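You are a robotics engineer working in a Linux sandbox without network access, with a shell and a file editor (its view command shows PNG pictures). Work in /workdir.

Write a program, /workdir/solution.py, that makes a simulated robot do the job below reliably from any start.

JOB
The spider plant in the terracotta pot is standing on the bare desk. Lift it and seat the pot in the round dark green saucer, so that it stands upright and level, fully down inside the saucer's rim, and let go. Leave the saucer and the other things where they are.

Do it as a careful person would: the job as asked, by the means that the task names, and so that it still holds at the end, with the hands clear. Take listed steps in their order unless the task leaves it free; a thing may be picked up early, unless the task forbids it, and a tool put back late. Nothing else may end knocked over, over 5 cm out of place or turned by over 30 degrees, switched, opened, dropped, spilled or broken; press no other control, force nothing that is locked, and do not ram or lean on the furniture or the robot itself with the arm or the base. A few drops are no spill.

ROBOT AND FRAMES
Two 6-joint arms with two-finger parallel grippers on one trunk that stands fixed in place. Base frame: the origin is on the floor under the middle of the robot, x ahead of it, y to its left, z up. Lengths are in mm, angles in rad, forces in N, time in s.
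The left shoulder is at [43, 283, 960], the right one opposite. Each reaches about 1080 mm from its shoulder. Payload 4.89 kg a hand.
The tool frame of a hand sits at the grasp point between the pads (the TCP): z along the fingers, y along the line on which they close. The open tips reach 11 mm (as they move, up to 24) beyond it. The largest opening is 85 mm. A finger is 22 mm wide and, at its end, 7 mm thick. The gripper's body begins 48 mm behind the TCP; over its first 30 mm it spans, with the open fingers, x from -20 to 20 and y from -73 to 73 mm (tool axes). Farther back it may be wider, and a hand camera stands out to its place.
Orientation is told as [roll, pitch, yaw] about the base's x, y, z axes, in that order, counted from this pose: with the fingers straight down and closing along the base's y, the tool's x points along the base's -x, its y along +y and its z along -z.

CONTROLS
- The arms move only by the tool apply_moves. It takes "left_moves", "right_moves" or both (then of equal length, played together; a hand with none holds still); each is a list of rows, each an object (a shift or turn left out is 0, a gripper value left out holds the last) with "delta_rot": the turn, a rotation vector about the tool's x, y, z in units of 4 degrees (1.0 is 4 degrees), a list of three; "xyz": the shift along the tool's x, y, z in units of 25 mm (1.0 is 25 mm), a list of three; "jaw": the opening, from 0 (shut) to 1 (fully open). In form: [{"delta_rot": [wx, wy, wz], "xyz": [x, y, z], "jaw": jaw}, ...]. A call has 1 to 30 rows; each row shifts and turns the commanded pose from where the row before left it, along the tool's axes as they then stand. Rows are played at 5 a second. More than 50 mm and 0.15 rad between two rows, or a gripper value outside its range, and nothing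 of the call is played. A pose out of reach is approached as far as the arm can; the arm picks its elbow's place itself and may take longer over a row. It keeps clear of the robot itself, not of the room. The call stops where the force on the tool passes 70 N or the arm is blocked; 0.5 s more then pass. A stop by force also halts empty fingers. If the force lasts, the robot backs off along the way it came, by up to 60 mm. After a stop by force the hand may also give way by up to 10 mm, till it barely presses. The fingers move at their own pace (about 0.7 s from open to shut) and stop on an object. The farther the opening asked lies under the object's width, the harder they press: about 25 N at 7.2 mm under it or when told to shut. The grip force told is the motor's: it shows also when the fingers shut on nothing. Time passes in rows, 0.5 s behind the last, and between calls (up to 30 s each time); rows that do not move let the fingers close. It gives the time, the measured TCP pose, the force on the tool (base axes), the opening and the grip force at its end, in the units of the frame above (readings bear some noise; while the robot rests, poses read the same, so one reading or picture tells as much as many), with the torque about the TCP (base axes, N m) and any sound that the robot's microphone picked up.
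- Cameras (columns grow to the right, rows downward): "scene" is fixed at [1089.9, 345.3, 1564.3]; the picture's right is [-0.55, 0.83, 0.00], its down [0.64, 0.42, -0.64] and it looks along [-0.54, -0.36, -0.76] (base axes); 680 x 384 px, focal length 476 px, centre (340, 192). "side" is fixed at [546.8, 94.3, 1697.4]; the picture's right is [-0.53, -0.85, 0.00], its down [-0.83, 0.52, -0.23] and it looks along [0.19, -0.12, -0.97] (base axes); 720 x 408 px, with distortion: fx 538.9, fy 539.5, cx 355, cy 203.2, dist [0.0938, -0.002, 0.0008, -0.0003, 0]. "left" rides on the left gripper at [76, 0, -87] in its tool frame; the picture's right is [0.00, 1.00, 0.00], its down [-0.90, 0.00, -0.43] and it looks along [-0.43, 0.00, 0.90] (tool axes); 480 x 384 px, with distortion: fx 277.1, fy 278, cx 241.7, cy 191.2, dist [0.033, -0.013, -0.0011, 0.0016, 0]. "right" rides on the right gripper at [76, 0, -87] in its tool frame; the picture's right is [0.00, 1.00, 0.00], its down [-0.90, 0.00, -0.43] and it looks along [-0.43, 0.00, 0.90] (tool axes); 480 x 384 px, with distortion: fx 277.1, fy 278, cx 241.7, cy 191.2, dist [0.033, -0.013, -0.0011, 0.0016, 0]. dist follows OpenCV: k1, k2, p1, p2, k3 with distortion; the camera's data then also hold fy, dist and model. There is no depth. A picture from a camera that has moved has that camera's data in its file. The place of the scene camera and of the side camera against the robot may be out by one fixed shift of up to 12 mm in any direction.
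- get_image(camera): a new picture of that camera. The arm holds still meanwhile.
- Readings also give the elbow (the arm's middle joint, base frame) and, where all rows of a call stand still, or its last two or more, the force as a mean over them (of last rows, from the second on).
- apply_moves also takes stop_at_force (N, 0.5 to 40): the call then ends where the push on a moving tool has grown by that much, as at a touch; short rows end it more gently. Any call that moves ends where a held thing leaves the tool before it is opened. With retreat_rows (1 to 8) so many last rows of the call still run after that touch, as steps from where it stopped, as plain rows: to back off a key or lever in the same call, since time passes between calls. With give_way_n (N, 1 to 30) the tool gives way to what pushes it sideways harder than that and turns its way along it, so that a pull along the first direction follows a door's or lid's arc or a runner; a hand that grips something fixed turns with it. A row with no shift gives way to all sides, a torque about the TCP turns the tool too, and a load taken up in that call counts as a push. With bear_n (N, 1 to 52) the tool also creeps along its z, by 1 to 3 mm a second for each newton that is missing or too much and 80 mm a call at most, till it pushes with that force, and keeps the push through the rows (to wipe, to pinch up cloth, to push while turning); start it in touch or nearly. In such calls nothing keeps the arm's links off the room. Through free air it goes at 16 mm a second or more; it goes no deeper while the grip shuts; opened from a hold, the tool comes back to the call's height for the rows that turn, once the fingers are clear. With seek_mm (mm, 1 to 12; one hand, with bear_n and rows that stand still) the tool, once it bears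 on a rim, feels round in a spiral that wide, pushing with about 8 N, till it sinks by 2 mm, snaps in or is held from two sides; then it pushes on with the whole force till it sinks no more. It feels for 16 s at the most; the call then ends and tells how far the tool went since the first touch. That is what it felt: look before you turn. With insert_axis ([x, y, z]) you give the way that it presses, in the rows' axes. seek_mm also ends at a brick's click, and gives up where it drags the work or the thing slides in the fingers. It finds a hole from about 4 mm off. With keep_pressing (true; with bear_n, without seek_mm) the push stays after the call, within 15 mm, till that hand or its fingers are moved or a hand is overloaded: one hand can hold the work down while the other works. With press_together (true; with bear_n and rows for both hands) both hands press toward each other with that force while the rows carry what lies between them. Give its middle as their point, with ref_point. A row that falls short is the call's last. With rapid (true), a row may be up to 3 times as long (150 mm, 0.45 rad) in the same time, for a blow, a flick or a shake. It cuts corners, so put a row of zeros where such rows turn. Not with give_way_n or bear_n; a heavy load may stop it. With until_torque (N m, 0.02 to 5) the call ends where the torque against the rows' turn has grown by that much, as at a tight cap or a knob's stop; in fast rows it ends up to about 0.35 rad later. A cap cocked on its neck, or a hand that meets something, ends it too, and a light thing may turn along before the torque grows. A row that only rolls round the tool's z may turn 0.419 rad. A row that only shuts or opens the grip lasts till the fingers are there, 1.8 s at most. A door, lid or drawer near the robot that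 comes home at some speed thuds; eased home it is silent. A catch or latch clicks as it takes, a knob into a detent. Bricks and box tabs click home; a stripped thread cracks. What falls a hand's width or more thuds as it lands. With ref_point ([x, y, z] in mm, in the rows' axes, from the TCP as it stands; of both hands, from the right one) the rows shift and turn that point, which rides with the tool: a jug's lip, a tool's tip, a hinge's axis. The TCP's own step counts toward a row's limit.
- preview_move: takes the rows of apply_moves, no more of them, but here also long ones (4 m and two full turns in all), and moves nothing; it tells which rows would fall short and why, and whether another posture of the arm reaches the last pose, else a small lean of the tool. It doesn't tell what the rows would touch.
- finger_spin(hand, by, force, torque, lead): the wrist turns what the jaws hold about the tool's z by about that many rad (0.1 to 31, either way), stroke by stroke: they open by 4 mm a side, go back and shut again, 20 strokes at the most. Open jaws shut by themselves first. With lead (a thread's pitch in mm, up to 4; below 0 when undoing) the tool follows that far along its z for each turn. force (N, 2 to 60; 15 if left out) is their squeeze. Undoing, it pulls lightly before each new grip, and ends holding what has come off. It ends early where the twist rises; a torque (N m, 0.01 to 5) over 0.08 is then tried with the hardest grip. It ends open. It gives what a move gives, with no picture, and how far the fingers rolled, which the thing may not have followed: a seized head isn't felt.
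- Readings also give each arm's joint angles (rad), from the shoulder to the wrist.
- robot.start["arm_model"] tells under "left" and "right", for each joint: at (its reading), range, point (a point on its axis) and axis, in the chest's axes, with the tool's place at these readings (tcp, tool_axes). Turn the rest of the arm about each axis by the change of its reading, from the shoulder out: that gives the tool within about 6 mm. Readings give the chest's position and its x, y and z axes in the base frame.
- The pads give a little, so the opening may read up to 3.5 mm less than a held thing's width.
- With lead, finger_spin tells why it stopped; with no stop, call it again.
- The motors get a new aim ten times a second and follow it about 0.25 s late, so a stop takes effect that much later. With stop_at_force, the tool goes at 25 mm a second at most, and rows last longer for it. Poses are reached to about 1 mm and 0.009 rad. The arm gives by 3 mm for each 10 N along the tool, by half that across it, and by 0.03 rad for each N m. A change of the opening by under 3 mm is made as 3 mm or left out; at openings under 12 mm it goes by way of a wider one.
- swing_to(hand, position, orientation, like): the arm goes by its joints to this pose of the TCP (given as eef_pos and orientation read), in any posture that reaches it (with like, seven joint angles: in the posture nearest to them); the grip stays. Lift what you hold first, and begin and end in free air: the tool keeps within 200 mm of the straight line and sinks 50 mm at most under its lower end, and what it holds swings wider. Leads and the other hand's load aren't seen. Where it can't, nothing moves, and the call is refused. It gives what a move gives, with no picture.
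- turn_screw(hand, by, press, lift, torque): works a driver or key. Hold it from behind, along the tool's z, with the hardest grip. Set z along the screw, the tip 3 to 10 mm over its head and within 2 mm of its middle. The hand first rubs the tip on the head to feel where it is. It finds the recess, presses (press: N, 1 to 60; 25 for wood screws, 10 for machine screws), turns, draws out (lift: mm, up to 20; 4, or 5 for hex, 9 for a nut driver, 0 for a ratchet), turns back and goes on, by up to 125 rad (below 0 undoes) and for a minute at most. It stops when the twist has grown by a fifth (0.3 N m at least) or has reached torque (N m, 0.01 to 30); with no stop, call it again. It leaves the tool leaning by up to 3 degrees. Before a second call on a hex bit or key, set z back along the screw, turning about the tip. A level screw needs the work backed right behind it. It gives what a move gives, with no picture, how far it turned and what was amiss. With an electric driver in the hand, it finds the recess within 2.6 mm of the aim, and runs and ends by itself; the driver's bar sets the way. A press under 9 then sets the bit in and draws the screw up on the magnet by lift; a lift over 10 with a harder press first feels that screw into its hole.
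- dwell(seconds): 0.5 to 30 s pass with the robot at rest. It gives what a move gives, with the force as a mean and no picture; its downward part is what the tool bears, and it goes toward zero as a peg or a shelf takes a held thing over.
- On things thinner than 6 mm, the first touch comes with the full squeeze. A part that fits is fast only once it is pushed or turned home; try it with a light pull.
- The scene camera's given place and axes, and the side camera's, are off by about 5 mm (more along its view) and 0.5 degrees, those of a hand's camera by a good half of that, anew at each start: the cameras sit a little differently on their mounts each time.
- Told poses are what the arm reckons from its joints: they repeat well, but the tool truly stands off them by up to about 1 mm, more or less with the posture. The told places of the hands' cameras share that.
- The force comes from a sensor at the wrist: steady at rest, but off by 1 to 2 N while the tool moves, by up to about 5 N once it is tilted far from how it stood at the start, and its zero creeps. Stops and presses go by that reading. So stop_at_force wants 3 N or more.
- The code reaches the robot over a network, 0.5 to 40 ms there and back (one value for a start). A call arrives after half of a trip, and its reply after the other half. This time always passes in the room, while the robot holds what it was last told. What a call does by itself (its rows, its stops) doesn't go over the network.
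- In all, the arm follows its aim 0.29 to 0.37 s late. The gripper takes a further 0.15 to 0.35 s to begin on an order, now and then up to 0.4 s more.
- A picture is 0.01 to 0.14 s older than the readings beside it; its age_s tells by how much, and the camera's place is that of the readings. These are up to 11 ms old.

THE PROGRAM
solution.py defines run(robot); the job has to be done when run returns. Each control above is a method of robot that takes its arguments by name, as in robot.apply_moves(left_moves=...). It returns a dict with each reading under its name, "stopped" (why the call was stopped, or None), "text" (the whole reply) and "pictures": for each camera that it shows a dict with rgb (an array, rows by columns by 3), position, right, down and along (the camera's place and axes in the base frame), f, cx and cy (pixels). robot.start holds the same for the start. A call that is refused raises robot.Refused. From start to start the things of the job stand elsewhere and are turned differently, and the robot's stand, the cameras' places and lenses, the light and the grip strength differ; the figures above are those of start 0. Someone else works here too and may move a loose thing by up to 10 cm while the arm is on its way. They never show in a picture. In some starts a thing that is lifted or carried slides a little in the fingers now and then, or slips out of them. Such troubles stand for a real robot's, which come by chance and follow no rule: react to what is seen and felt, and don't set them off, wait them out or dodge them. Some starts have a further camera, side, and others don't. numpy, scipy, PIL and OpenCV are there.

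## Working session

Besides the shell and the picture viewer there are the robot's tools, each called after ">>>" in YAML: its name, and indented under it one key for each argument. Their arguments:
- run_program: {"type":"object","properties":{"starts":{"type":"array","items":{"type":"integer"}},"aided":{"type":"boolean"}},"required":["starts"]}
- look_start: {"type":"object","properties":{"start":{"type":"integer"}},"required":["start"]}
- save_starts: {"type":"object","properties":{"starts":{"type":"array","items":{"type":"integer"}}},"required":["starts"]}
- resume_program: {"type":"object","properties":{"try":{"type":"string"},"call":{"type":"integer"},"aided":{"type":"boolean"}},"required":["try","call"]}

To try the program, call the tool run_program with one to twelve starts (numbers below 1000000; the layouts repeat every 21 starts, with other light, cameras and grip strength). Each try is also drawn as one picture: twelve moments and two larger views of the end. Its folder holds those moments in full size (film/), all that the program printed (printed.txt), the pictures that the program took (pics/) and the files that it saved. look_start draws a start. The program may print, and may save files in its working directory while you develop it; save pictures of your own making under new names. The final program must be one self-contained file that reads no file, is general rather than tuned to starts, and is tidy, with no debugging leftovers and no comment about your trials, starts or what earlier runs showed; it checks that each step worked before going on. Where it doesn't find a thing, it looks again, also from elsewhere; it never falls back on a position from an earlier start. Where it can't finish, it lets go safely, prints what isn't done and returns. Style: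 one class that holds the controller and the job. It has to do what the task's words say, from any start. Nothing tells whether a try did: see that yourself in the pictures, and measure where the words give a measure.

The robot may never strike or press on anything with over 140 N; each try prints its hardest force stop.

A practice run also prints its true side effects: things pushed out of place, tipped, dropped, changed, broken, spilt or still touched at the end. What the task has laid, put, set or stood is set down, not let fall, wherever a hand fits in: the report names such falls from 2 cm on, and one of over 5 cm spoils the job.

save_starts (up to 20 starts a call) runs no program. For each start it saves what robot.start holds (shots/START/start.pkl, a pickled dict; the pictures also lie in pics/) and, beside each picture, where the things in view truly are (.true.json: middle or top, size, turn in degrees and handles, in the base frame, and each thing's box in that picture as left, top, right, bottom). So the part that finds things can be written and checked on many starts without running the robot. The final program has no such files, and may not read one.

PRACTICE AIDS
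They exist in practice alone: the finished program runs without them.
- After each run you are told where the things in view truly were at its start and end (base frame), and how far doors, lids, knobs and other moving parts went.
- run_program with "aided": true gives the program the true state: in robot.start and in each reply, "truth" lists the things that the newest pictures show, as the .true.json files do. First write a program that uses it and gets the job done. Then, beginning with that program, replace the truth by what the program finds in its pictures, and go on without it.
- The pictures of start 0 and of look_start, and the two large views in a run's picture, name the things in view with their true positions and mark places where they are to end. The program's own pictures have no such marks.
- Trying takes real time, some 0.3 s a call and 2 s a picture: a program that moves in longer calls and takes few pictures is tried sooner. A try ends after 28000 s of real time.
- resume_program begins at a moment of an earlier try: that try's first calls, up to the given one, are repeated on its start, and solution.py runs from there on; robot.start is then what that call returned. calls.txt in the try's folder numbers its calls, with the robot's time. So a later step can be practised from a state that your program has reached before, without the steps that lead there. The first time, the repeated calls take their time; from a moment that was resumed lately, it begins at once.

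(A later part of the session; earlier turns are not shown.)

```bash
cd /workdir; ls -la . dev; wc dev/sol.py; cat dev/sol.py | head -520
```

```text
.:
total 72
drwxr-xr-x  7 agent agent  4096 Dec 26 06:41 .
drwxr-xr-x 22 root  root   4096 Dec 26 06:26 ..
drwxr-xr-x  2 agent agent  4096 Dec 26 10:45 dev
drwxr-xr-x  2 agent agent  4096 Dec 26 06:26 pics
drwxr-xr-x 39 agent agent  4096 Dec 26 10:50 runs
drwxr-xr-x 42 agent agent  4096 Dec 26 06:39 shots
-rw-r--r--  1 agent agent 44183 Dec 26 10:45 solution.py
drwxr-xr-x  3 agent agent  4096 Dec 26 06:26 start0

dev:
total 22656
drwxr-xr-x 2 agent agent     4096 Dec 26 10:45 .
drwxr-xr-x 7 agent agent     4096 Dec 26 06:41 ..
-rw-r--r-- 1 agent agent 15868928 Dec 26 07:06 S.npy
-rw-r--r-- 1 agent agent     1847 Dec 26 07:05 carve.py
-rw-r--r-- 1 agent agent     1873 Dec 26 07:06 carve2.py
-rw-r--r-- 1 agent agent     2596 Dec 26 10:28 dbg.py
-rw-r--r-- 1 agent agent      962 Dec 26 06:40 e1.py
-rw-r--r-- 1 agent agent     1578 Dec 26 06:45 e2.py
-rw-r--r-- 1 agent agent     1158 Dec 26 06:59 e3.py
-rw-r--r-- 1 agent agent      889 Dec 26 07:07 e4.py
-rw-r--r-- 1 agent agent      999 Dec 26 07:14 e5.py
-rw-r--r-- 1 agent agent     8599 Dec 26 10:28 ed.py
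-rw-r--r-- 1 agent agent     2437 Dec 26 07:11 fitleaf.py
-rw-r--r-- 1 agent agent     1083 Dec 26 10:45 inj.py
-rw-r--r-- 1 agent agent      465 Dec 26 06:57 kin.py
-rw-r--r-- 1 agent agent    39223 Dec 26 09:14 last_full.py
-rw-r--r-- 1 agent agent    16019 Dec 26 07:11 leafcurves.pkl
-rw-r--r-- 1 agent agent   414272 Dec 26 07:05 leaves.npy
-rw-r--r-- 1 agent agent      327 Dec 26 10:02 lg.py
-rw-r--r-- 1 agent agent     3683 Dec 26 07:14 lib.py
-rw-r--r-- 1 agent agent   576230 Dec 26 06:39 m_left0.jpg
-rw-r--r-- 1 agent agent   477789 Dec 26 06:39 m_left1.jpg
-rw-r--r-- 1 agent agent   562249 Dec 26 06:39 m_right0.jpg
-rw-r--r-- 1 agent agent   445808 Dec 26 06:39 m_right1.jpg
-rw-r--r-- 1 agent agent  1142390 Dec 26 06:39 m_scene0.jpg
-rw-r--r-- 1 agent agent   896022 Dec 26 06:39 m_scene1.jpg
-rw-r--r-- 1 agent agent  1102563 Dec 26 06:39 m_side0.jpg
-rw-r--r-- 1 agent agent   913313 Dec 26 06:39 m_side1.jpg
-rw-r--r-- 1 agent agent      773 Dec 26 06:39 mont.py
-rw-r--r-- 1 agent agent      550 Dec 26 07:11 ovl.py
-rw-r--r-- 1 agent agent     3181 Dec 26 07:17 plan0.py
-rw-r--r-- 1 agent agent     3218 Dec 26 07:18 plan1.py
-rw-r--r-- 1 agent agent     3597 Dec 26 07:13 plant.py
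-rw-r--r-- 1 agent agent     1885 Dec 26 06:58 reach.py
-rw-r--r-- 1 agent agent      294 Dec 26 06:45 show.py
-rw-r--r-- 1 agent agent    40504 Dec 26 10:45 sol.py
-rw-r--r-- 1 agent agent    36822 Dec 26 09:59 sol_v1.py
-rw-r--r-- 1 agent agent    39150 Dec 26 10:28 sol_v2.py
-rw-r--r-- 1 agent agent      546 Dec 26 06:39 summ.py
-rw-r--r-- 1 agent agent      787 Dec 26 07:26 t2.py
-rw-r--r-- 1 agent agent      401 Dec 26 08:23 t3.py
-rw-r--r-- 1 agent agent     1523 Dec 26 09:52 t4.py
-rw-r--r-- 1 agent agent     1317 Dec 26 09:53 t5.py
-rw-r--r-- 1 agent agent     2308 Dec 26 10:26 t6.py
-rw-r--r-- 1 agent agent      884 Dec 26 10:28 t7.py
-rw-r--r-- 1 agent agent      893 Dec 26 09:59 t_plan.py
-rw-r--r-- 1 agent agent      828 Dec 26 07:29 t_vis.py
-rw-r--r-- 1 agent agent      983 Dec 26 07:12 tri.py
-rw-r--r-- 1 agent agent      796 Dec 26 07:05 util.py
-rw-r--r-- 1 agent agent     1800 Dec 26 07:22 v1.py
-rw-r--r-- 1 agent agent     1281 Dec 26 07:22 v2.py
-rw-r--r-- 1 agent agent      385 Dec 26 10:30 vis.txt
-rw-r--r-- 1 agent agent   159197 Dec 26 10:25 z.jpg
-rw-r--r-- 1 agent agent   282634 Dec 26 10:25 z1.jpg
  770  4868 40504 dev/sol.py
"""Lift the potted spider plant and seat it in its saucer.

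The pot is too wide for one gripper and too heavy to be pinched by its rim, so
both hands cup it, fingers spread, from opposite sides just under the rim.
Lengths are in mm, forces in N and angles in rad unless a comment says degrees.
"""
import contextlib
import itertools

import cv2
import numpy as np
from scipy import ndimage
from scipy.interpolate import CubicSpline
from scipy.spatial.transform import Rotation

HANDS = ("left", "right")
SIDE = {"left": 1.0, "right": -1.0}
UP = np.array([0.0, 0.0, 1.0])
FINGERS_DOWN = np.diag([-1.0, 1.0, -1.0])

# The arm, and how far the finger tips reach beyond the TCP at each opening.
ARM_BASE = np.array([60.0, 420.0, 960.0])
UPPER_ARM, FOREARM, ARM_OFFSET = 425.0, 392.0, 134.0
WRIST_LINKS = (127.0, 100.0, 242.0)
ROLL_LIMIT = 2.75
TIP_REACH = {85: 11.0, 0: 24.0}

# The things. Heights count from the underside of each.
DESK_Z = 750.0
POT_FOOT_RADIUS, POT_TAPER, POT_RIM_RADIUS, POT_HEIGHT = 65.0, 0.28, 106.5, 174.0
SAUCER_RADIUS, SAUCER_FLOOR, SAUCER_RIM = 97.5, 4.5, 19.0

# Round colour edges: radius, height, side (outward is 1) on which the thing's
# own colour lies, and the side and slope from which a camera sees the edge.
EDGES = {"pot": ((97.5, 174.0, 1, 1, 0.0), (97.5, 147.0, 1, -1, 0.0),
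                 (107.0, 173.0, -1, -1, 0.0), (66.0, 0.0, -1, 1, 0.45)),
         "saucer": ((97.5, 17.0, -1, 1, -50.0),)}

# The midline of each leaf in the pot's own frame.
LEAVES = (
    ((-39, 30, 186), (-128, 83, 223), (-216, 149, 215), (-275, 205, 164), (-312, 250, 90)),
    ((-53, 31, 179), (-141, 77, 187), (-212, 131, 156), (-249, 172, 91), (-264, 201, 0)),
    ((-55, 28, 174), (-124, 63, 177), (-178, 82, 140), (-205, 85, 70), (-206, 74, -14)),
    ((-33, 44, 179), (-114, 98, 180), (-181, 129, 143), (-218, 143, 83), (-215, 140, 0)),
    ((-29, 35, 187), (-44, 67, 216), (-72, 98, 225), (-101, 115, 209), (-131, 120, 171)),
    ((-33, 23, 186), (-68, 30, 238), (-110, 44, 225), (-128, 47, 168), (-137, 38, 118)),
    ((-33, 22, 188), (-48, 24, 245), (-71, 26, 272), (-100, 26, 245), (-120, 24, 190)),
    ((-25, 22, 190), (-3, 14, 258), (13, -18, 314), (15, -41, 305), (10, -49, 219)),
    ((-21, 23, 185), (5, 18, 236), (38, -11, 280), (64, -48, 302), (86, -90, 305)),
    ((-38, -29, 189), (-32, -46, 226), (-35, -73, 256), (-40, -100, 265), (-44, -123, 250)),
    ((-33, -28, 182), (-23, -41, 208), (-10, -61, 231), (3, -83, 239), (20, -108, 229)),
    ((-35, -30, 178), (-28, -33, 198), (-8, -56, 207), (13, -84, 199), (32, -113, 176)),
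    ((-58, -36, 180), (-82, -65, 196), (-104, -95, 192), (-121, -116, 170), (-136, -131, 131)),
    ((-58, -25, 181), (-112, -29, 185), (-154, -40, 156), (-182, -50, 100), (-195, -52, 10)),
    ((-62, -32, 178), (-104, -47, 190), (-147, -73, 154), (-177, -87, 98), (-197, -76, 30)),
    ((-27, 4, 187), (-13, 10, 201), (9, 9, 207), (31, 6, 204), (56, 3, 191)),
    ((-13, 1, 181), (-8, 1, 191), (10, -5, 194), (41, -13, 188), (83, -18, 174)),
    ((-12, 9, 180), (0, 16, 194), (23, 30, 195), (48, 42, 187), (75, 50, 177)),
    ((-57, -17, 178), (-95, -24, 182), (-125, -32, 160), (-145, -38, 115), (-153, -41, 60)),
    ((-39, 25, 178), (-95, 50, 185), (-145, 75, 155), (-178, 90, 95), (-191, 97, 22)),
)
FIELD_CORNER, FIELD_CELL, FIELD_SHAPE = np.array([-440.0, -260.0, -20.0]), 3.0, (220, 210, 140)

# The job.
HAND_FORMS = ((85, 0), (0, 0), (0, 90), (0, -90))
HOLD_HEIGHT = 140.0
STAND_OFF = 16.0
TRAVEL_Z = 1140.0
CARRY_HEIGHT = 46.0
BESIDE = 200.0
SQUEEZE = 42.0
SEATED_WITHIN = 13.0
SWINGS = np.radians(np.arange(-45, 46, 15))
ATTEMPTS = 8
WORKSPACE = np.array([800.0, 0.0, DESK_Z]), (280.0, 700.0)
SEEN, CLEARLY_SEEN = 0.27, 0.35


class PlantSeater:
    """Controls both arms and does the job."""

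    def __init__(self, robot):
        self.robot = robot
        self.now = robot.start
        self.fixed_cameras = [c for c in robot.start["pictures"] if c not in HANDS]
        self.aim = {hand: self.pose(hand) for hand in HANDS}
        self.leaves = np.concatenate(
            [CubicSpline(np.arange(5), leaf)(np.linspace(0, 4, 60)) for leaf in LEAVES])
        self.leaf_field = self.build_leaf_field()
        self.grips = self.build_grips()
        self.troubles = RuntimeError, robot.Refused
        self.pot = self.turn = self.saucer = self.origin = None
        self.hold = self.zero = self.offsets = self.sight_error = self.weight = None
        self.level = True

    # ------------------------------------------------------------ geometry

    @staticmethod
    def unit(vector):
        return vector / np.linalg.norm(vector, axis=-1, keepdims=True)

    @staticmethod
    def heading(angle):
        return np.stack([np.cos(angle), np.sin(angle), np.zeros_like(angle)], -1)

    @staticmethod
    def spin(angle):
        return Rotation.from_rotvec(np.multiply.outer(angle, UP)).as_matrix()

    @staticmethod
    def gap(a, b):
        """Horizontal distance between two points."""
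        return float(np.hypot(*(a - b)[:2]))

    def arm(self, hand, tcp, along):
        """The arm that points its fingers along a line: the reach it has to
        spare, its last but one joint's axis and points on its outer links."""
        side = SIDE[hand]
        base = ARM_BASE * [1.0, side, 1.0]
        wrist = tcp - WRIST_LINKS[2] * along - base
        spread = np.maximum(np.hypot(wrist[..., 0], wrist[..., 1]), ARM_OFFSET + 1)
        azimuth = np.arctan2(wrist[..., 1], wrist[..., 0]) + side * np.arcsin(ARM_OFFSET / spread)
        ahead, across = self.heading(azimuth), self.heading(azimuth + np.pi / 2)
        axis = self.unit(np.cross(along, across))
        inner = wrist - WRIST_LINKS[1] * axis
        outer = inner + side * WRIST_LINKS[0] * across
        out = (inner * ahead).sum(-1)
        length = np.hypot(out, inner[..., 2])
        bend = np.arccos(np.clip(
            (FOREARM ** 2 + length ** 2 - UPPER_ARM ** 2) / (2 * FOREARM * length), -1, 1))
        slope = (np.arctan2(inner[..., 2], out) - bend)[..., None]
        forearm = outer - 130.0 * (np.cos(slope) * ahead + np.sin(slope) * UP)
        links = np.stack([inner, (inner + outer) / 2, outer, forearm], -2) + base
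        return UPPER_ARM + FOREARM - length, axis, links

    @staticmethod
    def wrist_roll(rot, axis):
        return np.arctan2((rot[..., 1] * axis).sum(-1), -(rot[..., 0] * axis).sum(-1))

    def within_reach(self, hand, tcps, alongs):
        """The points, drawn toward the shoulder as far as the arm needs."""
        inward = self.unit((ARM_BASE * [1.0, SIDE[hand], 1.0] - tcps) * [1.0, 1.0, 0.0])
        for _ in range(6):
            tcps = tcps + inward * np.maximum(7.0 - self.arm(hand, tcps, alongs)[0], 0.0)[:, None]
        return tcps

    # -------------------------------------------------------------- vision

    def prepare(self, picture):
        """Adds colour maps to a picture, all relative to the wood in it."""
        level = np.log(cv2.GaussianBlur(picture["rgb"].astype(np.float32), (0, 0), 0.8) + 8)
        red, yellow = level[..., 0] - level[..., 1], level[..., 1] - level[..., 2]
        wood = (red > 0.17) & (red < 0.38) & (yellow > 0.25)
        if wood.mean() < 0.02:
            wood[:] = True
        red, yellow = red - np.median(red[wood]), yellow - np.median(yellow[wood])
        green = np.clip((0.32 * yellow - 0.68 * red - 0.10) / 0.07, 0, 1)
        glaze = green * np.clip((0.42 - yellow) / 0.12, 0, 1) * np.clip((-0.10 - red) / 0.10, 0, 1)
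        return dict(picture, red=red, green=green, glaze=glaze,
                    clay=np.clip((red - 0.03) / 0.06, 0, 1))

    def snap(self, cameras):
        return [self.prepare(self.robot.get_image(camera=camera)["pictures"][camera])
                for camera in cameras]

    @staticmethod
    def sample(picture, image, points):
        """Values of an image at points of the base frame, NaN out of view."""
        axes = np.array([picture["right"], picture["down"], picture["along"]])
        local = ((points - picture["position"]) @ axes.T).astype(np.float32)
        depth = np.maximum(local[..., 2], 1e-3)
        x, y = np.clip(local[..., 0] / depth, -3, 3), np.clip(local[..., 1] / depth, -3, 3)
        k1, k2, p1, p2, k3 = picture.get("dist", np.zeros(5))
        r2 = np.minimum(x * x + y * y, 2.0)
        gain = 1 + r2 * (k1 + r2 * (k2 + r2 * k3))
        column = picture["f"] * (x * gain + 2 * p1 * x * y + p2 * (r2 + 2 * x * x))
        row = picture.get("fy", picture["f"]) * (y * gain + p1 * (r2 + 2 * y * y) + 2 * p2 * x * y)
        return ndimage.map_coordinates(image, [row + picture["cy"], column + picture["cx"]],
                                       order=1, cval=np.nan)

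    def edge_strength(self, picture, thing, edge, points, outward, width):
        """How clearly, from 0 to 1, an edge of the thing runs through each point."""
        colour, sign, depth = ("clay", 1, 6.0) if thing == "pot" else ("glaze", -1, 14.0)
        own, seen, slope = edge[2:]
        sight = picture["position"] - points
        visible = seen * ((sight * outward).sum(-1) - slope * sight[..., 2]) > 0
        contrast = sign * (self.sample(picture, picture["red"], points + own * width * outward)
                           - self.sample(picture, picture["red"], points - own * width * outward))
        match = self.sample(picture, picture[colour], points + own * depth * outward)
        return np.nan_to_num(visible * match * np.tanh(np.maximum(contrast - 0.04, 0.0) / 0.14))

    def evidence(self, pictures, thing, centres, width):
        """How many full circles of the thing's edges the pictures show at each centre."""
        outward = self.heading(np.radians(np.arange(0.0, 360.0, 9.0)))
        return sum(
            self.edge_strength(picture, thing, edge, centres[:, None] + edge[0] * outward + edge[1] * UP,
                               outward, width).mean(1)
            for picture in pictures for edge in EDGES[thing])

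    def edge_misfit(self, pictures, thing, centre, tilt):
        """How far the edges in the pictures lie from those of a thing in this pose, how
        clear each is, and how each follows a shift (x, y, z) and a tilt (x, y) of the thing."""
        lean = Rotation.from_rotvec(tilt).as_matrix()
        outward, up = self.heading(np.radians(np.arange(0.0, 360.0, 3.0))) @ lean.T, lean[:, 2]
        offsets = np.arange(-12.0, 12.1, 1.0)
        errors, weights, effects = [], [], []
        for picture, edge in itertools.product(pictures, EDGES[thing]):
            ring = edge[0] * outward + edge[1] * up
            points = centre + ring + offsets[:, None, None] * outward
            strength = self.edge_strength(picture, thing, edge, points, outward, 3.0)
            sharp = strength ** 6 + 1e-12
            normal = self.unit(np.cross(np.cross(up, outward), picture["position"] - centre - ring))
            errors.append((normal * outward).sum(-1) * (offsets @ sharp) / sharp.sum(0))
            weights.append(strength.max(0) ** 2)
            effects.append(np.column_stack([normal, np.cross(ring, normal)[:, :2]]))
        return map(np.concatenate, (errors, weights, effects))

    def refine(self, pictures, thing, centre, held=False):
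        """The centre and tilt that lay the thing's edges best on those in the pictures;
        a thing that is not held only shifts over the desk."""
        tilt, free = np.zeros(3), 5 if held else 2
        damping = np.diag([0.1, 0.1, 0.1, 2000.0, 2000.0][:free])
        for _ in range(free):
            errors, weights, effects = self.edge_misfit(pictures, thing, centre, tilt)
< truncated lines 294-327 >
... # ------------------------------------------------------------ planning

    def build_leaf_field(self):
        """Distance to the nearest leaf on a grid in the pot's frame."""
        free = np.ones(FIELD_SHAPE, bool)
        free[tuple(np.rint((self.leaves - FIELD_CORNER) / FIELD_CELL).astype(int).T)] = False
        return ndimage.distance_transform_edt(free, sampling=FIELD_CELL).astype(np.float32)

    def leaf_distance(self, points):
        cells = np.rint((points - FIELD_CORNER) / FIELD_CELL).astype(int)
        cells = np.clip(cells, 0, np.array(FIELD_SHAPE) - 1)
        return self.leaf_field[cells[..., 0], cells[..., 1], cells[..., 2]]

    @staticmethod
    def hand_balls(opening):
        """Balls (x, y, z, radius) that cover the fingers, and those that cover the rest of a hand."""
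        tip, finger, link = TIP_REACH[opening], opening / 2 + 4, 37 + opening / 5
        fingers = [(x, finger, tip - back, 6) for x in (-6, 6) for back in (5, 17, 29)]
        fingers += [(0, finger + 9, tip - 44, 15)]
        body = [(0, link, -45, 19), (0, link, -68, 19), (0, 20, -66, 19),
                (0, 0, -100, 38), (0, 0, -135, 38), (0, 0, -190, 45), (0, 0, -242, 50),
                (48, 0, -108, 20), (78, 0, -105, 22), (-33, 0, -115, 23)]
        return [np.unique(np.concatenate([part, np.multiply(part, [1.0, -1.0, 1.0, 1.0])]), axis=0)
                for part in (fingers, body)]

    def shape_grip(self, pitch, slant, opening, roll):
        """The pose that sets both finger tips on the pot's wall at azimuth 0,
        and half the angle that they span."""
        along = -(np.cos(pitch) * self.heading(slant) + np.sin(pitch) * UP)
        across = self.unit(np.cross([1.0, 0.0, -POT_TAPER], along))
        rot = np.column_stack([np.cross(across, along), across, along])
        width, corner = (11.0, 7.0) if roll else (max(opening / 2, 7.0), 11.0)
        height = HOLD_HEIGHT - width * abs(across[2])
        radius = POT_FOOT_RADIUS + POT_TAPER * height
        half = np.arcsin(width * abs(across[1]) / radius)
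        touch = np.array([radius * np.cos(half), 0.0, height])
        return touch - rot @ [corner, 0.0, TIP_REACH[opening]], rot @ self.spin(roll), half

    def build_grips(self):
        """All the ways for one hand to come to the pot and bear on it, each
        with a cost, as arrays by azimuth and kind in the pot's frame."""
        azimuths = np.radians(np.arange(0.0, 360.0, 3.0))
        spins = self.spin(azimuths)
        kinds = []
        for pitch, slant, (opening, roll), back in itertools.product(
                (15, 25, 35), range(-45, 46, 15), HAND_FORMS, (35.0, 75.0, 130.0)):
            tcp, rot, half = self.shape_grip(*np.radians([pitch, slant]), opening, np.radians(roll))
            fingers, body = self.hand_balls(opening)
            balls = np.concatenate([fingers, body])
            centres, radii = tcp + balls[:, :3] @ rot.T, balls[:, 3]
            spread = np.hypot(centres[:, 0], centres[:, 1])
            wall = np.minimum(POT_FOOT_RADIUS + POT_TAPER * centres[:, 2], POT_RIM_RADIUS)
            room = np.hypot(np.maximum(spread - wall, 0), np.maximum(centres[:, 2] - POT_HEIGHT, 0))
            if (room - radii)[len(fingers):].min() < 2.0:
                continue
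            near = np.array([STAND_OFF, 0.0, 0.0])
            far = near - back * rot[:, 2]
            way = np.concatenate([[np.zeros(3)], np.linspace(near, far, int(back / 15) + 1),
                                  far + np.outer(np.arange(20.0, 220.0, 20.0), UP)])
            swept = (centres + way[:, None]).reshape(-1, 3) @ spins.transpose(0, 2, 1)
            clear = (self.leaf_distance(swept) - np.tile(radii, len(way))).min(1)
            lowest = (centres[:, 2] - radii)[spread + radii > 150.0].min()
            cost = (0.3 * np.maximum(24 - clear, 0) + 2 * np.maximum(11 - clear, 0)
                    + 0.05 * (abs(slant) + abs(pitch - 30) + 85 - opening)
                    + 0.01 * abs(back - 75) + 0.08 * max(100 - lowest, 0))
            same = np.ones(len(azimuths))
            kinds.append(dict(tcp=spins @ tcp, rot=spins @ rot, near=spins @ near, far=spins @ far,
                              azimuth=azimuths, half=half * same, opening=opening * same, cost=cost,
                              clear=clear, kind=np.outer(same,[pitch,slant,opening,roll,back])))
        return {key: np.stack([kind[key] for kind in kinds], 1) for key in kinds[0]}

    def strain(self, hand, grip, goal, swing):
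        """The worst that an arm meets with a grip while the pot goes to a goal and
        turns by swing, the hand's way to and from the pot included."""
        beside = [(grip["far"], 8.0), (grip["far"] + 120.0 * UP, 25.0)]
        stages = [(0.0, 0.0, 0.0)]
        if not self.weight:
            stages += [(0.0, *way) for way in beside + [(0.0, 0.0)]]
        stages += [(part, 30.0 * UP * (not self.weight), 0.0) for part in (0.25, 0.5, 0.75, 1.0)]
        stages += [(1.0, *way) for way in beside]
        journey = (goal - self.pot) * [1.0, 1.0, 0.0]
        costs, rolls = [], []
        for part, shift, grace in stages:
            pot, spin = self.pot + part * journey, self.spin(self.turn + part * swing)
            rot = spin @ grip["rot"]
            spare, axis, links = self.arm(hand, pot + (grip["tcp"] + shift) @ spin.T, rot[..., 2])
            clear = self.leaf_distance((links - pot) @ spin).min(-1) - 50.0
            rolls.append(self.wrist_roll(rot, axis))
            costs.append(0.15 * np.maximum(45 - grace - spare, 0) + 3 * np.maximum(14 - grace - spare, 0)
                         + 0.2 * np.maximum(30 - clear, 0) + 2 * np.maximum(10 - clear, 0)
                         + np.maximum(DESK_Z + 110 - links[..., 2].min(-1), 0))
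        overturn = np.maximum(abs(np.unwrap(rolls, axis=0)) - ROLL_LIMIT, 0)
        return (np.array(costs) + 300 * overturn)[1:].max(0)

    def swing_cost(self, swing):
        """Turning costs a little, and more if it takes the long leaves over the desk."""
        trailing = self.unit(np.array(LEAVES[0][-1]) * [1.0, 1.0, 0.0])
        before, after = (np.arccos(-(self.spin(t) @ trailing)[0]) for t in (self.turn, self.turn + swing))
        return 3.5 * abs(swing) + 10.0 * max(after - max(before, 1.0), 0.0)

    def plan_hold(self, goal):
        """Chooses the pair of grips that best serves from the pot's place to a goal."""
        grips, rows = self.grips, np.arange(len(self.grips["cost"]))
        plans = []
        for swing in SWINGS:
            costs = [grips["cost"] + self.strain(hand, grips, goal, swing) for hand in HANDS]
            left, right = ({key: value[rows, cost.argmin(1)]
                            for key, value in dict(grips, cost=cost).items()} for cost in costs)
            askew = abs((left["azimuth"][:, None] - right["azimuth"]) % (2 * np.pi) - np.pi)
            askew /= left["half"][:, None] + right["half"]
            total = left["cost"][:, None] + right["cost"] + 8 * askew + 100 * np.maximum(askew - 0.55, 0)
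            i, j = np.unravel_index(total.argmin(), total.shape)
            plans.append((total[i, j] + self.swing_cost(swing),
                          {"left": {key: value[i] for key, value in left.items()},
                           "right": {key: value[j] for key, value in right.items()}}, swing))
        return min(plans, key=lambda plan: plan[0])

    def plan_swing(self, goal):
        """The turn with which the present hold best reaches a goal, and its cost."""
        costs = [self.swing_cost(swing) + sum(self.strain(hand, grip, goal, swing)
                                              for hand, grip in self.hold.items()) for swing in SWINGS]
        return SWINGS[np.argmin(costs)], min(costs)

    # ---------------------------------------------------------- controller

    def pose(self, hand):
        rot = Rotation.from_euler("xyz", self.now[hand + "_orientation"]).as_matrix()
        return np.array(self.now[hand + "_eef_pos"], float), rot @ FINGERS_DOWN

    def force(self, hand):
        return np.array(self.now[hand + "_ft_force"], float) - self.zero[hand]

    def rows(self, waypoints):
        """The moves that take the commanded poses through the waypoints."""
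        moves, poses = {}, dict(self.aim)
        for waypoint in waypoints:
            for hand, (tcp, rot) in waypoint.items():
                at, axes = poses[hand]
                turn = Rotation.from_matrix(axes.T @ rot).as_rotvec()
                moves.setdefault(hand + "_moves", []).append(
                    {"xyz": (axes.T @ (tcp - at) / 25).tolist(),
                     "delta_rot": (np.degrees(turn) / 4).tolist()})
            poses.update(waypoint)
        return moves

    def play(self, waypoints, **options):
        """Moves through the waypoints; tells whether nothing stopped the hands."""
        for first in range(0, len(waypoints), 30):
            batch = waypoints[first:first + 30]
            self.now = self.robot.apply_moves(**self.rows(batch), **options)
            self.aim.update(batch[-1])
            if self.now["stopped"]:
                self.aim = {hand: self.pose(hand) for hand in HANDS}
                return False
        return True

    def straight_path(self, hand, goal, count):
        """Poses on a straight line to a goal, as far as the arm reaches them,
        with the last joint never passing its end stop."""
        ends = self.pose(hand), goal
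        alongs = self.unit(np.linspace(*(rot[:, 2] for _, rot in ends), count + 1))
        tcps = self.within_reach(hand, np.linspace(*(tcp for tcp, _ in ends), count + 1), alongs)
        axes = self.arm(hand, tcps, alongs)[1]
        rolls = self.wrist_roll(ends[0][1], axes[0]), self.wrist_roll(ends[1][1], axes[-1])
        rots = np.stack([-axes, np.cross(axes, alongs), alongs], -1)
        return tcps, rots @ self.spin(np.linspace(*rolls, count + 1))

    def travel(self, goals, guard=None):
        """Moves empty hands to their goals, stopping at a touch if guarded;
        tells whether they arrived."""
        count, step = 1, 10.0 if guard else 35.0
        for hand, goal in goals.items():
            self.aim[hand] = self.pose(hand)
            tcps, rots = self.straight_path(hand, goal, 20)
            shifts = np.linalg.norm(np.diff(tcps, axis=0), axis=1)
            turns = Rotation.from_matrix(rots[:-1].transpose(0, 2, 1) @ rots[1:]).magnitude()
            count = max(count, int(20 * max(shifts.max() / step, turns.max() / 0.11)) + 1)
        paths = {hand: self.straight_path(hand, goal, count) for hand, goal in goals.items()}
        waypoints = [{hand: (tcps[i], rots[i]) for hand, (tcps, rots) in paths.items()}
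                     for i in range(1, count + 1)]
        free = self.play(waypoints, **({"stop_at_force": guard} if guard else {}))
        return free and all(np.linalg.norm(self.pose(hand)[0] - tcps[-1]) < 8.0
                            for hand, (tcps, _) in paths.items())

    def nudge(self, shifts, count=1):
        """Shifts the commanded poses, whatever load the hands bear."""
        start = dict(self.aim)
        return self.play([{hand: (start[hand][0] + shift * i / count, start[hand][1])
                           for hand, shift in shifts.items()} for i in range(1, count + 1)])

    def set_jaws(self, openings):
        self.now = self.robot.apply_moves(
            **{hand + "_moves": [{"jaw": opening / 85}] * 4 for hand, opening in openings.items()})
        self.require(all(abs(self.now[hand + "_width"] - opening) < 6.0
                         for hand, opening in openings.items()), "the fingers are not free")

    @staticmethod
    def require(condition, trouble):
        if not condition:
            raise RuntimeError(trouble)

    # ------------------------------------------------------------- looking

    def rise(self):
        """Takes both hands up over the leaves, stepping back if anything is in the way."""
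        for _ in range(4):
            poses = {hand: self.pose(hand) for hand in HANDS}
            goals = {hand: (tcp + (TRAVEL_Z - tcp[2]) * UP, rot)
                     for hand, (tcp, rot) in poses.items() if tcp[2] < TRAVEL_Z - 10.0}
            if not goals or self.travel(goals, guard=10.0):
                return
            poses = {hand: self.pose(hand) for hand in goals}
            self.travel({hand: (tcp - 40.0 * rot[:, 2] - 20.0 * UP, rot)
                         for hand, (tcp, rot) in poses.items()}, guard=15.0)
        self.require(False, "the hands cannot rise")

    def look_down(self, place):
        """A picture of a place from the nearer hand, with the other out of its way."""
        hand, other = HANDS if place[1] > 0 else HANDS[::-1]
        aside = np.array([480.0, 420.0 * SIDE[other], TRAVEL_Z + 20.0])
        above = np.array([place[0] - 110.0, place[1], TRAVEL_Z + 20.0])
        for name, tcp in ((other, aside), (hand, above)):
            if self.gap(self.pose(name)[0], tcp) > 10.0:
                self.require(self.travel({name: (tcp, FINGERS_DOWN)}),
                             "the way over the desk is blocked")
        return self.snap([hand])

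    def guesses(self, thing, cameras):
        """Where each of the cameras makes the thing out, the likeliest place first."""
        found = [self.locate([picture], thing, *WORKSPACE) for picture in self.snap(cameras)]
        return [place for place, score in sorted(found, key=lambda f: -f[1]) if score > 0.15]

    def find(self, thing):
        """The thing's place and a close picture of it, searching the desk if need be."""
        middle = WORKSPACE[0]
        sweep = [middle + [0.0, y, 0.0] for y in (250.0, -250.0, 0.0, 500.0, -500.0)]
        for place in self.guesses(thing, self.fixed_cameras) + sweep:
            for _ in range(3):
                pictures = self.look_down(place)
                seen, score = self.locate(pictures, thing, place, 200.0)
                if score < CLEARLY_SEEN:
                    break
                if self.gap(seen, place) < 70.0:
                    return seen, pictures
                place = seen
        self.require(False, "the %s is not to be seen" % thing)

    def survey(self):
        """Finds the pot, its turn and the saucer."""
        self.rise()
        self.set_jaws({hand: 85 for hand in HANDS})
        self.pot, pictures = self.find("pot")
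        self.turn, fit = self.measure_turn(pictures, self.pot)
        if fit < 0.3:
            pictures += self.look_down(self.pot - [120.0, 0.0, 0.0])
            self.turn, fit = self.measure_turn(pictures, self.pot)
        self.require(fit > 0.15, "the leaves are not to be seen")
        if self.saucer is None or not self.over_saucer():
            self.saucer, _ = self.find("saucer")

    def over_saucer(self):
        """Whether the pot is so near the saucer that its foot may be on it."""
        return self.gap(self.pot, self.saucer) < POT_FOOT_RADIUS + SAUCER_RADIUS + 15.0
```

```bash
cd /workdir; sed -n 205,250p dev/sol.py
```

```text
        offsets = np.arange(-12.0, 12.1, 1.0)
        errors, weights, effects = [], [], []
        for picture, edge in itertools.product(pictures, EDGES[thing]):
            ring = edge[0] * outward + edge[1] * up
            points = centre + ring + offsets[:, None, None] * outward
            strength = self.edge_strength(picture, thing, edge, points, outward, 3.0)
            sharp = strength ** 6 + 1e-12
            normal = self.unit(np.cross(np.cross(up, outward), picture["position"] - centre - ring))
            errors.append((normal * outward).sum(-1) * (offsets @ sharp) / sharp.sum(0))
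            weights.append(strength.max(0) ** 2)
            effects.append(np.column_stack([normal, np.cross(ring, normal)[:, :2]]))
        return map(np.concatenate, (errors, weights, effects))

    def refine(self, pictures, thing, centre, held=False):
        """The centre and tilt that lay the thing's edges best on those in the pictures;
        a thing that is not held only shifts over the desk."""
        tilt, free = np.zeros(3), 5 if held else 2
        damping = np.diag([0.1, 0.1, 0.1, 2000.0, 2000.0][:free])
        for _ in range(free):
            errors, weights, effects = self.edge_misfit(pictures, thing, centre, tilt)
            effects, step = effects[:, :free], np.zeros(6)
            for _ in range(8):
                trusted = effects.T * weights / (1.0 + ((errors - effects @ step[:free]) / 3.5) ** 2)
                step[:free] = np.linalg.solve(trusted @ effects + damping, trusted @ errors)
            centre, tilt = centre + step[:3], tilt + step[3:]
        return centre, tilt

    def locate(self, pictures, thing, near, span):
        """The thing's best place within a span of a point, and the evidence for it."""
        axes = [6.0 * np.arange(-count, count + 1) for count in np.broadcast_to(span, 2) // 6]
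        centres = near + np.array(list(itertools.product(*axes, [0.0])))
        scores = self.evidence(pictures, thing, centres, 7.0)
        return self.refine(pictures, thing, centres[scores.argmax()])[0], scores.max()

    def locate_held(self, pictures):
        """The place and tilt at which the pictures show the held pot, and the evidence."""
        centres = self.pot + np.outer(np.arange(-45.0, 15.0), UP)
        scores = ndimage.gaussian_filter1d(self.evidence(pictures, "pot", centres, 5.0), 2.0)
        return *self.refine(pictures, "pot", centres[scores.argmax()], held=True), scores.max()

    def measure_turn(self, pictures, pot):
        """The plant's turn that lays its leaves on green, and how well they fit."""
        turns = np.radians(np.arange(-180.0, 180.0))
        leaves = self.leaves[np.hypot(*self.leaves[:, :2].T) > 60.0][::3]
        points = pot + leaves @ self.spin(turns).transpose(0, 2, 1)
        fit = np.zeros(len(turns))
```

```bash
cd /workdir; sed -n 518,770p dev/sol.py; cat dev/dbg.py dev/inj.py dev/t_plan.py
```

```text
    def over_saucer(self):
        """Whether the pot is so near the saucer that its foot may be on it."""
        return self.gap(self.pot, self.saucer) < POT_FOOT_RADIUS + SAUCER_RADIUS + 15.0

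    def check_pot(self):
        """Makes sure that the pot still stands where the hands are heading."""
        pictures = self.snap(HANDS)
        seen, score = self.locate(pictures, "pot", self.pot, 36.0)
        self.require(score > CLEARLY_SEEN and self.gap(seen, self.pot) < 13.0, "the pot has moved")
        self.pot = (self.pot + seen) / 2
        return pictures

    # ------------------------------------------------------------- holding

    def stations(self, name):
        """Poses on the hands' way to the pot: "near" or "far" from its wall, or "high" above."""
        spin, poses = self.spin(self.turn), {}
        for hand, grip in self.hold.items():
            tcp = self.pot + spin @ (grip["tcp"] + grip["near" if name == "near" else "far"])
            if name == "high":
                tcp[2] = TRAVEL_Z
            poses[hand] = tcp, spin @ grip["rot"]
        return poses

    def inward(self, hand):
        """The direction in which a hand presses: toward the other's finger tips."""
        line = self.unit(self.heading(self.hold["right"]["azimuth"] + self.turn)
                         - self.heading(self.hold["left"]["azimuth"] + self.turn))
        return SIDE[hand] * line

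    def pushes(self):
        return np.array([-self.force(hand) @ self.inward(hand) for hand in HANDS])

    def load(self):
        return -sum(self.force(hand)[2] for hand in HANDS)

    def approach(self):
        """Brings the hands down beside the pot, looking at it on the way."""
        high = self.stations("high")
        for hand in sorted(HANDS, key=lambda name: self.gap(self.pose(name)[0], self.pot)):
            self.require(self.travel({hand: high[hand]}), "the way over the desk is blocked")
        self.check_pot()
        self.set_jaws({hand: grip["opening"] for hand, grip in self.hold.items()})
        for name in ("far", "near"):
            self.require(self.travel(self.stations(name), guard=7.0), "a hand met something")
            self.check_pot()

    def squeeze(self):
        """Feels for the wall with each hand, then presses with both."""
        self.require(self.travel(self.stations("near")), "a hand met something")
        self.now = self.robot.dwell(seconds=0.5)
        self.zero = {hand: np.array(self.now[hand + "_ft_force"], float) for hand in HANDS}
        gone = np.zeros(2)
        for _ in range(24):
            pushes = self.pushes()
            if pushes.mean() > SQUEEZE - 2.0:
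                break
            if pushes.min() < 3.0:
                steps = np.where(pushes < 3.0, np.where(gone < STAND_OFF - 8.0, 4.0, 2.0), 0.0)
            else:
                steps = np.clip(0.3 * (SQUEEZE - pushes), 0.0, 4.0)
            gone += steps
            self.require(gone.max() < STAND_OFF + 35.0, "the hands do not feel the pot")
            self.require(self.nudge({hand: step * self.inward(hand) for hand, step in zip(HANDS, steps)}),
                         "a hand met something")
        spin = self.spin(self.turn)
        short = sum((self.pot + spin @ grip["tcp"] - self.pose(hand)[0]) @ self.inward(hand)
                    for hand, grip in self.hold.items())
        self.require(self.pushes().mean() > SQUEEZE - 5.0 and abs(short) < 15.0,
                     "the hands do not bear on the pot's wall")
        seen, tilt, _ = self.locate_held(self.check_pot())
        self.sight_error = np.array([seen - self.pot, tilt])
        self.note_hold()

    def note_hold(self):
        """Notes where the hands are against the pot."""
        self.offsets = {hand: self.pose(hand)[0] - self.pot for hand in HANDS}

    def held_places(self):
        """Where each hand's reading puts the pot."""
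        return {hand: self.pose(hand)[0] - self.offsets[hand] for hand in HANDS}

    def bear(self, shift, turn=np.zeros(3)):
        """Shifts the held pot and turns it about its foot, keeping the squeeze even."""
        count = int(np.ceil(max(np.linalg.norm(shift) / 12.0, np.linalg.norm(turn) / 0.04, 1.0)))
        parts = np.arange(1, count + 1) / count
        spins = Rotation.from_rotvec(np.outer(parts, turn)).as_matrix()
        tighten = np.clip(0.25 * (SQUEEZE - self.pushes().mean()), -3.0, 3.0)
        waypoints = [{} for _ in parts]
        for hand, place in self.held_places().items():
            tcp, rot = self.aim[hand]
            inward, error = self.inward(hand), self.pot - place
            trim = np.clip(0.6 * (error - (error @ inward) * inward), -3.0, 3.0) + tighten * inward
            for waypoint, part, spin in zip(waypoints, parts, spins):
                waypoint[hand] = self.pot + part * shift + spin @ (tcp + part * trim - self.pot), spin @ rot
        if count > 1:
            preview = self.robot.preview_move(**self.rows(waypoints))
            self.require("fall short" not in preview["text"], "the arms cannot carry the pot that way")
        meant = self.pot + shift
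        free = self.play(waypoints)
        self.turn += turn[2]
        self.offsets = {hand: spins[-1] @ offset for hand, offset in self.offsets.items()}
        self.sight_error = self.sight_error @ spins[-1].T
        self.pot = np.mean(list(self.held_places().values()), axis=0)
        if self.gap(self.pot, meant) > 12.0:
            self.aim, free = {hand: self.pose(hand) for hand in HANDS}, False
        self.require(free, "the arms were held up")

    def holding(self):
        return self.weight is not None and self.load() > 0.6 * self.weight

    def steady(self):
        """Feels and sees whether the pot has slid or tipped in the hands, and brings it
        back to level and height, so that its low leaf tips pass over the saucer's rim."""
        self.require(self.holding(), "the pot has slipped")
        drag = sum(self.force(hand) for hand in HANDS)
        self.require(np.hypot(*drag[:2]) < 14.0, "the pot has caught on something")
        *seen, score = self.locate_held(self.snap(HANDS))
        place, tilt = np.array(seen) - self.sight_error
        slid, tipped = np.linalg.norm(place - self.pot), np.linalg.norm(tilt)
        self.require(score > 0.25 and slid < 30.0 and tipped < 0.2, "the pot has slipped")
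        if slid > 3.0 or tipped > 0.022:
            self.pot = place
            self.note_hold()
            self.bear((DESK_Z + CARRY_HEIGHT - place[2]) * UP, -tilt)

    def carry(self, place, swing=0.0):
        """Takes the held pot over a place in short legs, checking it after each."""
        goal = np.array([place[0], place[1], DESK_Z + CARRY_HEIGHT])
        legs = int(np.ceil(max(np.linalg.norm(goal - self.pot) / 45.0, abs(swing) / 0.2, 1.0)))
        for left in range(legs, 0, -1):
            self.bear((goal - self.pot) / left, swing / legs * UP)
            self.steady()

    def lift(self):
        self.level = False
        self.bear(14.0 * UP)
        self.require(self.load() > 10.0, "the pot has not come up")
        self.weight = self.load()
        self.carry(self.pot)

    def lower(self):
        """Lowers the held pot until something else bears it, and notes whether
        it came all the way down before it touched."""
        touch = self.pot[2]
        for _ in range(35):
            if self.load() < 2.0:
                self.level = touch < DESK_Z + (SAUCER_FLOOR + SAUCER_RIM) / 2
                return
            hanging = self.load() > 0.8 * self.weight
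            high = hanging and self.pot[2] > DESK_Z + SAUCER_RIM + 6.0
            self.bear(-(6.0 if high else np.clip(0.12 * self.load(), 1.0, 3.0)) * UP)
            if hanging:
                touch = self.pot[2]

    def release(self):
        """Takes the hands off the pot's wall and back from it."""
        self.nudge({hand: -(4.0 + 0.3 * max(push, 0.0)) * self.inward(hand)
                    for hand, push in zip(HANDS, self.pushes())}, count=6)
        self.zero = self.offsets = self.weight = None
        for name in ("near", "far"):
            self.travel(self.stations(name), guard=10.0)

    # ------------------------------------------------------------- the job

    def watch_saucer(self):
        """Sees where the saucer is now; tells whether the hands' own cameras see it."""
        seen, score = self.locate(self.snap(HANDS), "saucer", self.saucer, 130.0)
        if score > SEEN:
            self.saucer = seen if self.gap(seen, self.saucer) > 12.0 else (seen + self.saucer) / 2
            return True
        seen, score = max((self.locate([picture], "saucer", self.saucer, 150.0)
                           for picture in self.snap(self.fixed_cameras)), key=lambda found: found[1])
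        if score > SEEN and self.gap(seen, self.saucer) > 30.0:
            self.saucer = seen
        return False

    def bring_over_saucer(self):
        """Carries the pot until the pictures show it right over the saucer."""
        distance = self.gap(self.pot, self.saucer)
        if distance > BESIDE + 60.0:
            part = 1.0 - BESIDE / distance
            self.carry(self.pot + part * (self.saucer - self.pot), part * self.plan_swing(self.saucer)[0])
        for _ in range(6):
            if self.watch_saucer() and self.gap(self.pot, self.saucer) < 4.0:
                return
            swing, cost = self.plan_swing(self.saucer)
            self.require(cost < 60.0, "the saucer is out of this hold's reach")
            self.carry(self.saucer, swing)
        self.require(False, "the pot does not come over the saucer")

    def spot_beside(self):
        """A spot of bare desk beside the saucer, on the way that the pot came."""
        return self.saucer + BESIDE * self.unit(self.origin - self.saucer)

    def set_aside(self):
        if self.over_saucer():
            self.carry(self.spot_beside(), self.plan_swing(self.spot_beside())[0])

    def seated(self):
        """Whether the hands' cameras show the pot in the middle of the saucer."""
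        pictures = self.snap(HANDS)
        floor = np.array([*self.pot[:2], DESK_Z + SAUCER_FLOOR])
        pot, pot_score = self.locate(pictures, "pot", floor, 35.0)
        saucer, saucer_score = self.locate(pictures, "saucer", self.saucer, 35.0)
        return pot_score > CLEARLY_SEEN and saucer_score > 0.2 and self.gap(pot, saucer) < SEATED_WITHIN

    def attempt(self, last):
        """Goes through the job once. A pot that may lean on the saucer's rim would
        keep its tilt in the hands, so it is only lifted, to be stood on the desk."""
        self.survey()
        leaning = self.over_saucer() and not (self.level or last)
        _, self.hold, _ = self.plan_hold(self.spot_beside() if leaning else self.saucer)
        self.approach()
        self.squeeze()
        if not self.over_saucer():
            self.origin = self.pot
        self.lift()
        self.require(not leaning, "the pot has to be stood upright first")
        self.bring_over_saucer()
        self.lower()
        self.release()
        self.require(self.level and self.seated(), "the pot does not sit in the saucer")

    def let_go(self):
        """Sets a held pot down on bare desk and takes the hands away."""
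        for step in (self.set_aside, self.lower):
            if self.holding():
                with contextlib.suppress(*self.troubles):
                    step()
        with contextlib.suppress(*self.troubles):
            if self.zero:
                self.release()
            elif self.hold and self.pose("left")[0][2] < DESK_Z + POT_HEIGHT:
                self.travel(self.stations("far"), guard=10.0)
            self.rise()
        self.hold = self.zero = self.weight = None

    def run(self):
        for number in range(1, ATTEMPTS + 1):
            try:
                self.attempt(last=number == ATTEMPTS)
                self.rise()
                print("The pot sits in the saucer.")
                return
            except self.troubles as trouble:
                print("Attempt %d: %s." % (number, trouble))
                self.let_go()
        print("Not done: the pot does not sit in the saucer.")


def run(robot):
    PlantSeater(robot).run()


class Dbg(PlantSeater):
    T={}
    def log(s,*a):
        open('log.txt','a').write('%.0f '%s.now['clock']+' '.join(str(x) for x in a)+'\n')
    def snap(s,cams):
        ps=[]
        for c in cams:
            o=s.robot.get_image(camera=c); ps.append(s.prepare(o['pictures'][c]))
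            t=o.get('truth') or []
            if isinstance(t,dict): t=t.get('things',[])
            for x in t:
                k={'spider plant':'pot','saucer':'saucer','plant saucer':'saucer'}.get(x['name'])
                if k: s.T[k]=x
        return ps
    def tru(s,k):
        x=s.T.get(k)
        if not x: return ''
        return 'true %s %s'%(x.get('centre') or x.get('top'),(x['foot_top_z'][0],x['tilt'],x['yaw']+90) if k=='pot' else '')
    def locate(s,p,thing,near,span):
        r=super().locate(p,thing,near,span); s.log('locate',thing,len(p),r[0].round(1),round(r[1],2),s.tru(thing)); return r
    def locate_held(s,p):
        r=super().locate_held(p); e=s.sight_error if s.weight else np.zeros((2,3))
        s.log('held',(r[0]-e[0]).round(),np.degrees(r[1]-e[1])[:2].round(1),round(r[2],2),'bel',s.pot.round(),s.tru('pot')); return r
    def measure_turn(s,p,pot):
        r=super().measure_turn(p,pot); s.log('turn',np.degrees(r[0]).round(),round(r[1],2)); return r
    def plan_hold(s,*a):
        r=super().plan_hold(*a); s.log('plan %.1f sw%d'%(r[0],np.degrees(r[2]).round()),*['| az%d %s cl%d'%(np.degrees(g['azimuth']+s.turn)%360,g['kind'].astype(int).tolist(),g['clear']) for g in r[1].values()]); return r
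    def plan_swing(s,g):
        r=super().plan_swing(g); s.log('swing',np.degrees(r[0]).round(),round(r[1],1)); return r
    def state(s):
        return 'push %s load %.1f net %.0f T %s w %s'%(s.pushes().round(1),s.load(),np.hypot(*(s.force('left')+s.force('right'))[:2]),[round(float(np.linalg.norm(s.now[h+'_ft_torque'])),1) for h in HANDS],[s.now[h+'_width'] for h in HANDS])
    def nudge(s,*a,**k):
        r=super().nudge(*a,**k); (s.pushes().max()>20 or not r or len(a)>1 or k) and s.log('nudge',s.state(),s.now['stopped'] or ''); return r
    def bear(s,*a):
        try: super().bear(*a)
        finally: s.log('bear',s.pot.round(1),'t%.0f'%np.degrees(s.turn),'d',np.subtract(*s.held_places().values()).round(1),s.state())
    def travel(s,goals,guard=None):
        r=super().travel(goals,guard)
        if not r: s.log('TRAVEL FAILED',{h:(g[0].round(),s.pose(h)[0]) for h,g in goals.items()},s.now['stopped'])
        return r
    def require(s,c,t):
        if not c: s.log('TROUBLE',t)
        PlantSeater.require(c,t)
def run(robot):
    Dbg(robot).run()


class Inj(Dbg):
    MODES={(803,163):'A',(799,100):'B',(735,280):'C',(845,272):'D',(809,209):'E',(739,206):'F',(809,362):'G'}
    mode=None; done=False; checks=0
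    def survey(s):
        super().survey()
        if s.mode is None:
            s.mode=min(s.MODES.items(),key=lambda kv:np.hypot(*(s.pot[:2]-kv[0])))[1]; s.log('MODE',s.mode)
            if s.mode=='A': s.saucer=s.saucer+[30,95,0]
            if s.mode=='B': s.saucer=s.saucer+[-70,-70,0]
            if s.mode=='C': s.pot=s.pot+[40,-50,0]
    def check_pot(s):
        r=super().check_pot(); s.checks+=1
        if s.mode=='D' and s.checks==1: s.pot=s.pot+[10,95,0]
        return r
    def steady(s):
        if not s.done and (s.mode=='E' and s.gap(s.pot,s.saucer)<75 or s.mode=='F' and s.gap(s.pot,s.saucer)<380):
            s.done=True; s.log('DROP'); s.nudge({h:-22*s.inward(h) for h in HANDS})
        super().steady()
    def lower(s):
        if s.mode=='G' and not s.done:
            s.done=True; s.log('OFFSET'); s.bear(np.array([0,28.,0]))
        super().lower()
def run(robot):
    Inj(robot).run()
import sys,time,pickle,numpy as np,types
from sol import *
from reach import L
r=types.SimpleNamespace(start=pickle.load(open('../shots/0/start.pkl','rb')),Refused=KeyError)
t=time.time();S=PlantSeater(r);print(time.time()-t,S.grips['cost'].shape)
def desc(S,c,h,sw):
    o='%.1f sw%d '%(c,np.degrees(sw).round())
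    for k,g in h.items():
        sp=[S.arm(k,p+S.spin(t)@g['tcp'],S.spin(t)@g['rot'][:,2])[0] for p,t in((S.pot,S.turn),(S.saucer,S.turn+sw))]
        o+='| az%d %s cl%d sp%d,%d c%.1f '%(np.degrees(g['azimuth']+S.turn)%360,g['kind'].astype(int).tolist(),g['clear'],*sp,g['cost'])
    return o
if __name__=='__main__':
  for i in (list(map(int,sys.argv[1:])) or range(21)):
    c,s,yaw=L[i];S.pot=np.array([c[0],c[1],750.]);S.saucer=np.array([s[0],s[1],750.]);S.turn=np.radians(yaw+90)
    t=time.time();print(i,int(yaw+90),desc(S,*S.plan_hold(S.saucer)))
  print(time.time()-t)
```

```bash
cd /workdir; sed -n 250,262p dev/sol.py; cp dev/sol.py dev/sol_v3.py; awk 'length>100{print FILENAME": "FNR": "length}' dev/sol.py; python3 -m pyflakes dev/sol.py 2>&1 | head; python3 --version
```

```text
        fit = np.zeros(len(turns))
        for picture in pictures:
            green = cv2.GaussianBlur(picture["green"], (0, 0), 1.5)
            thin = green - cv2.morphologyEx(green, cv2.MORPH_OPEN, np.ones((31, 31)))
            fit += np.nan_to_num(self.sample(picture, thin, points)).mean(1) / len(pictures)
        fit = ndimage.gaussian_filter1d(fit, 1.5, mode="wrap")
        return turns[fit.argmax()], fit.max()

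    # ------------------------------------------------------------ planning

    def build_leaf_field(self):
        """Distance to the nearest leaf on a grid in the pot's frame."""
        free = np.ones(FIELD_SHAPE, bool)
dev/sol.py: 196: 105
dev/sol.py: 227: 101
dev/sol.py: 273: 102
dev/sol.py: 346: 105
dev/sol.py: 355: 106
dev/sol.py: 368: 105
dev/sol.py: 378: 103
dev/sol.py: 581: 106
dev/sol.py: 612: 108
dev/sol.py: 615: 103
dev/sol.py: 690: 101
dev/sol.py: 700: 106
dev/sol.py: 723: 104
python3.13: No module named pyflakes
Python 3.13.15
```

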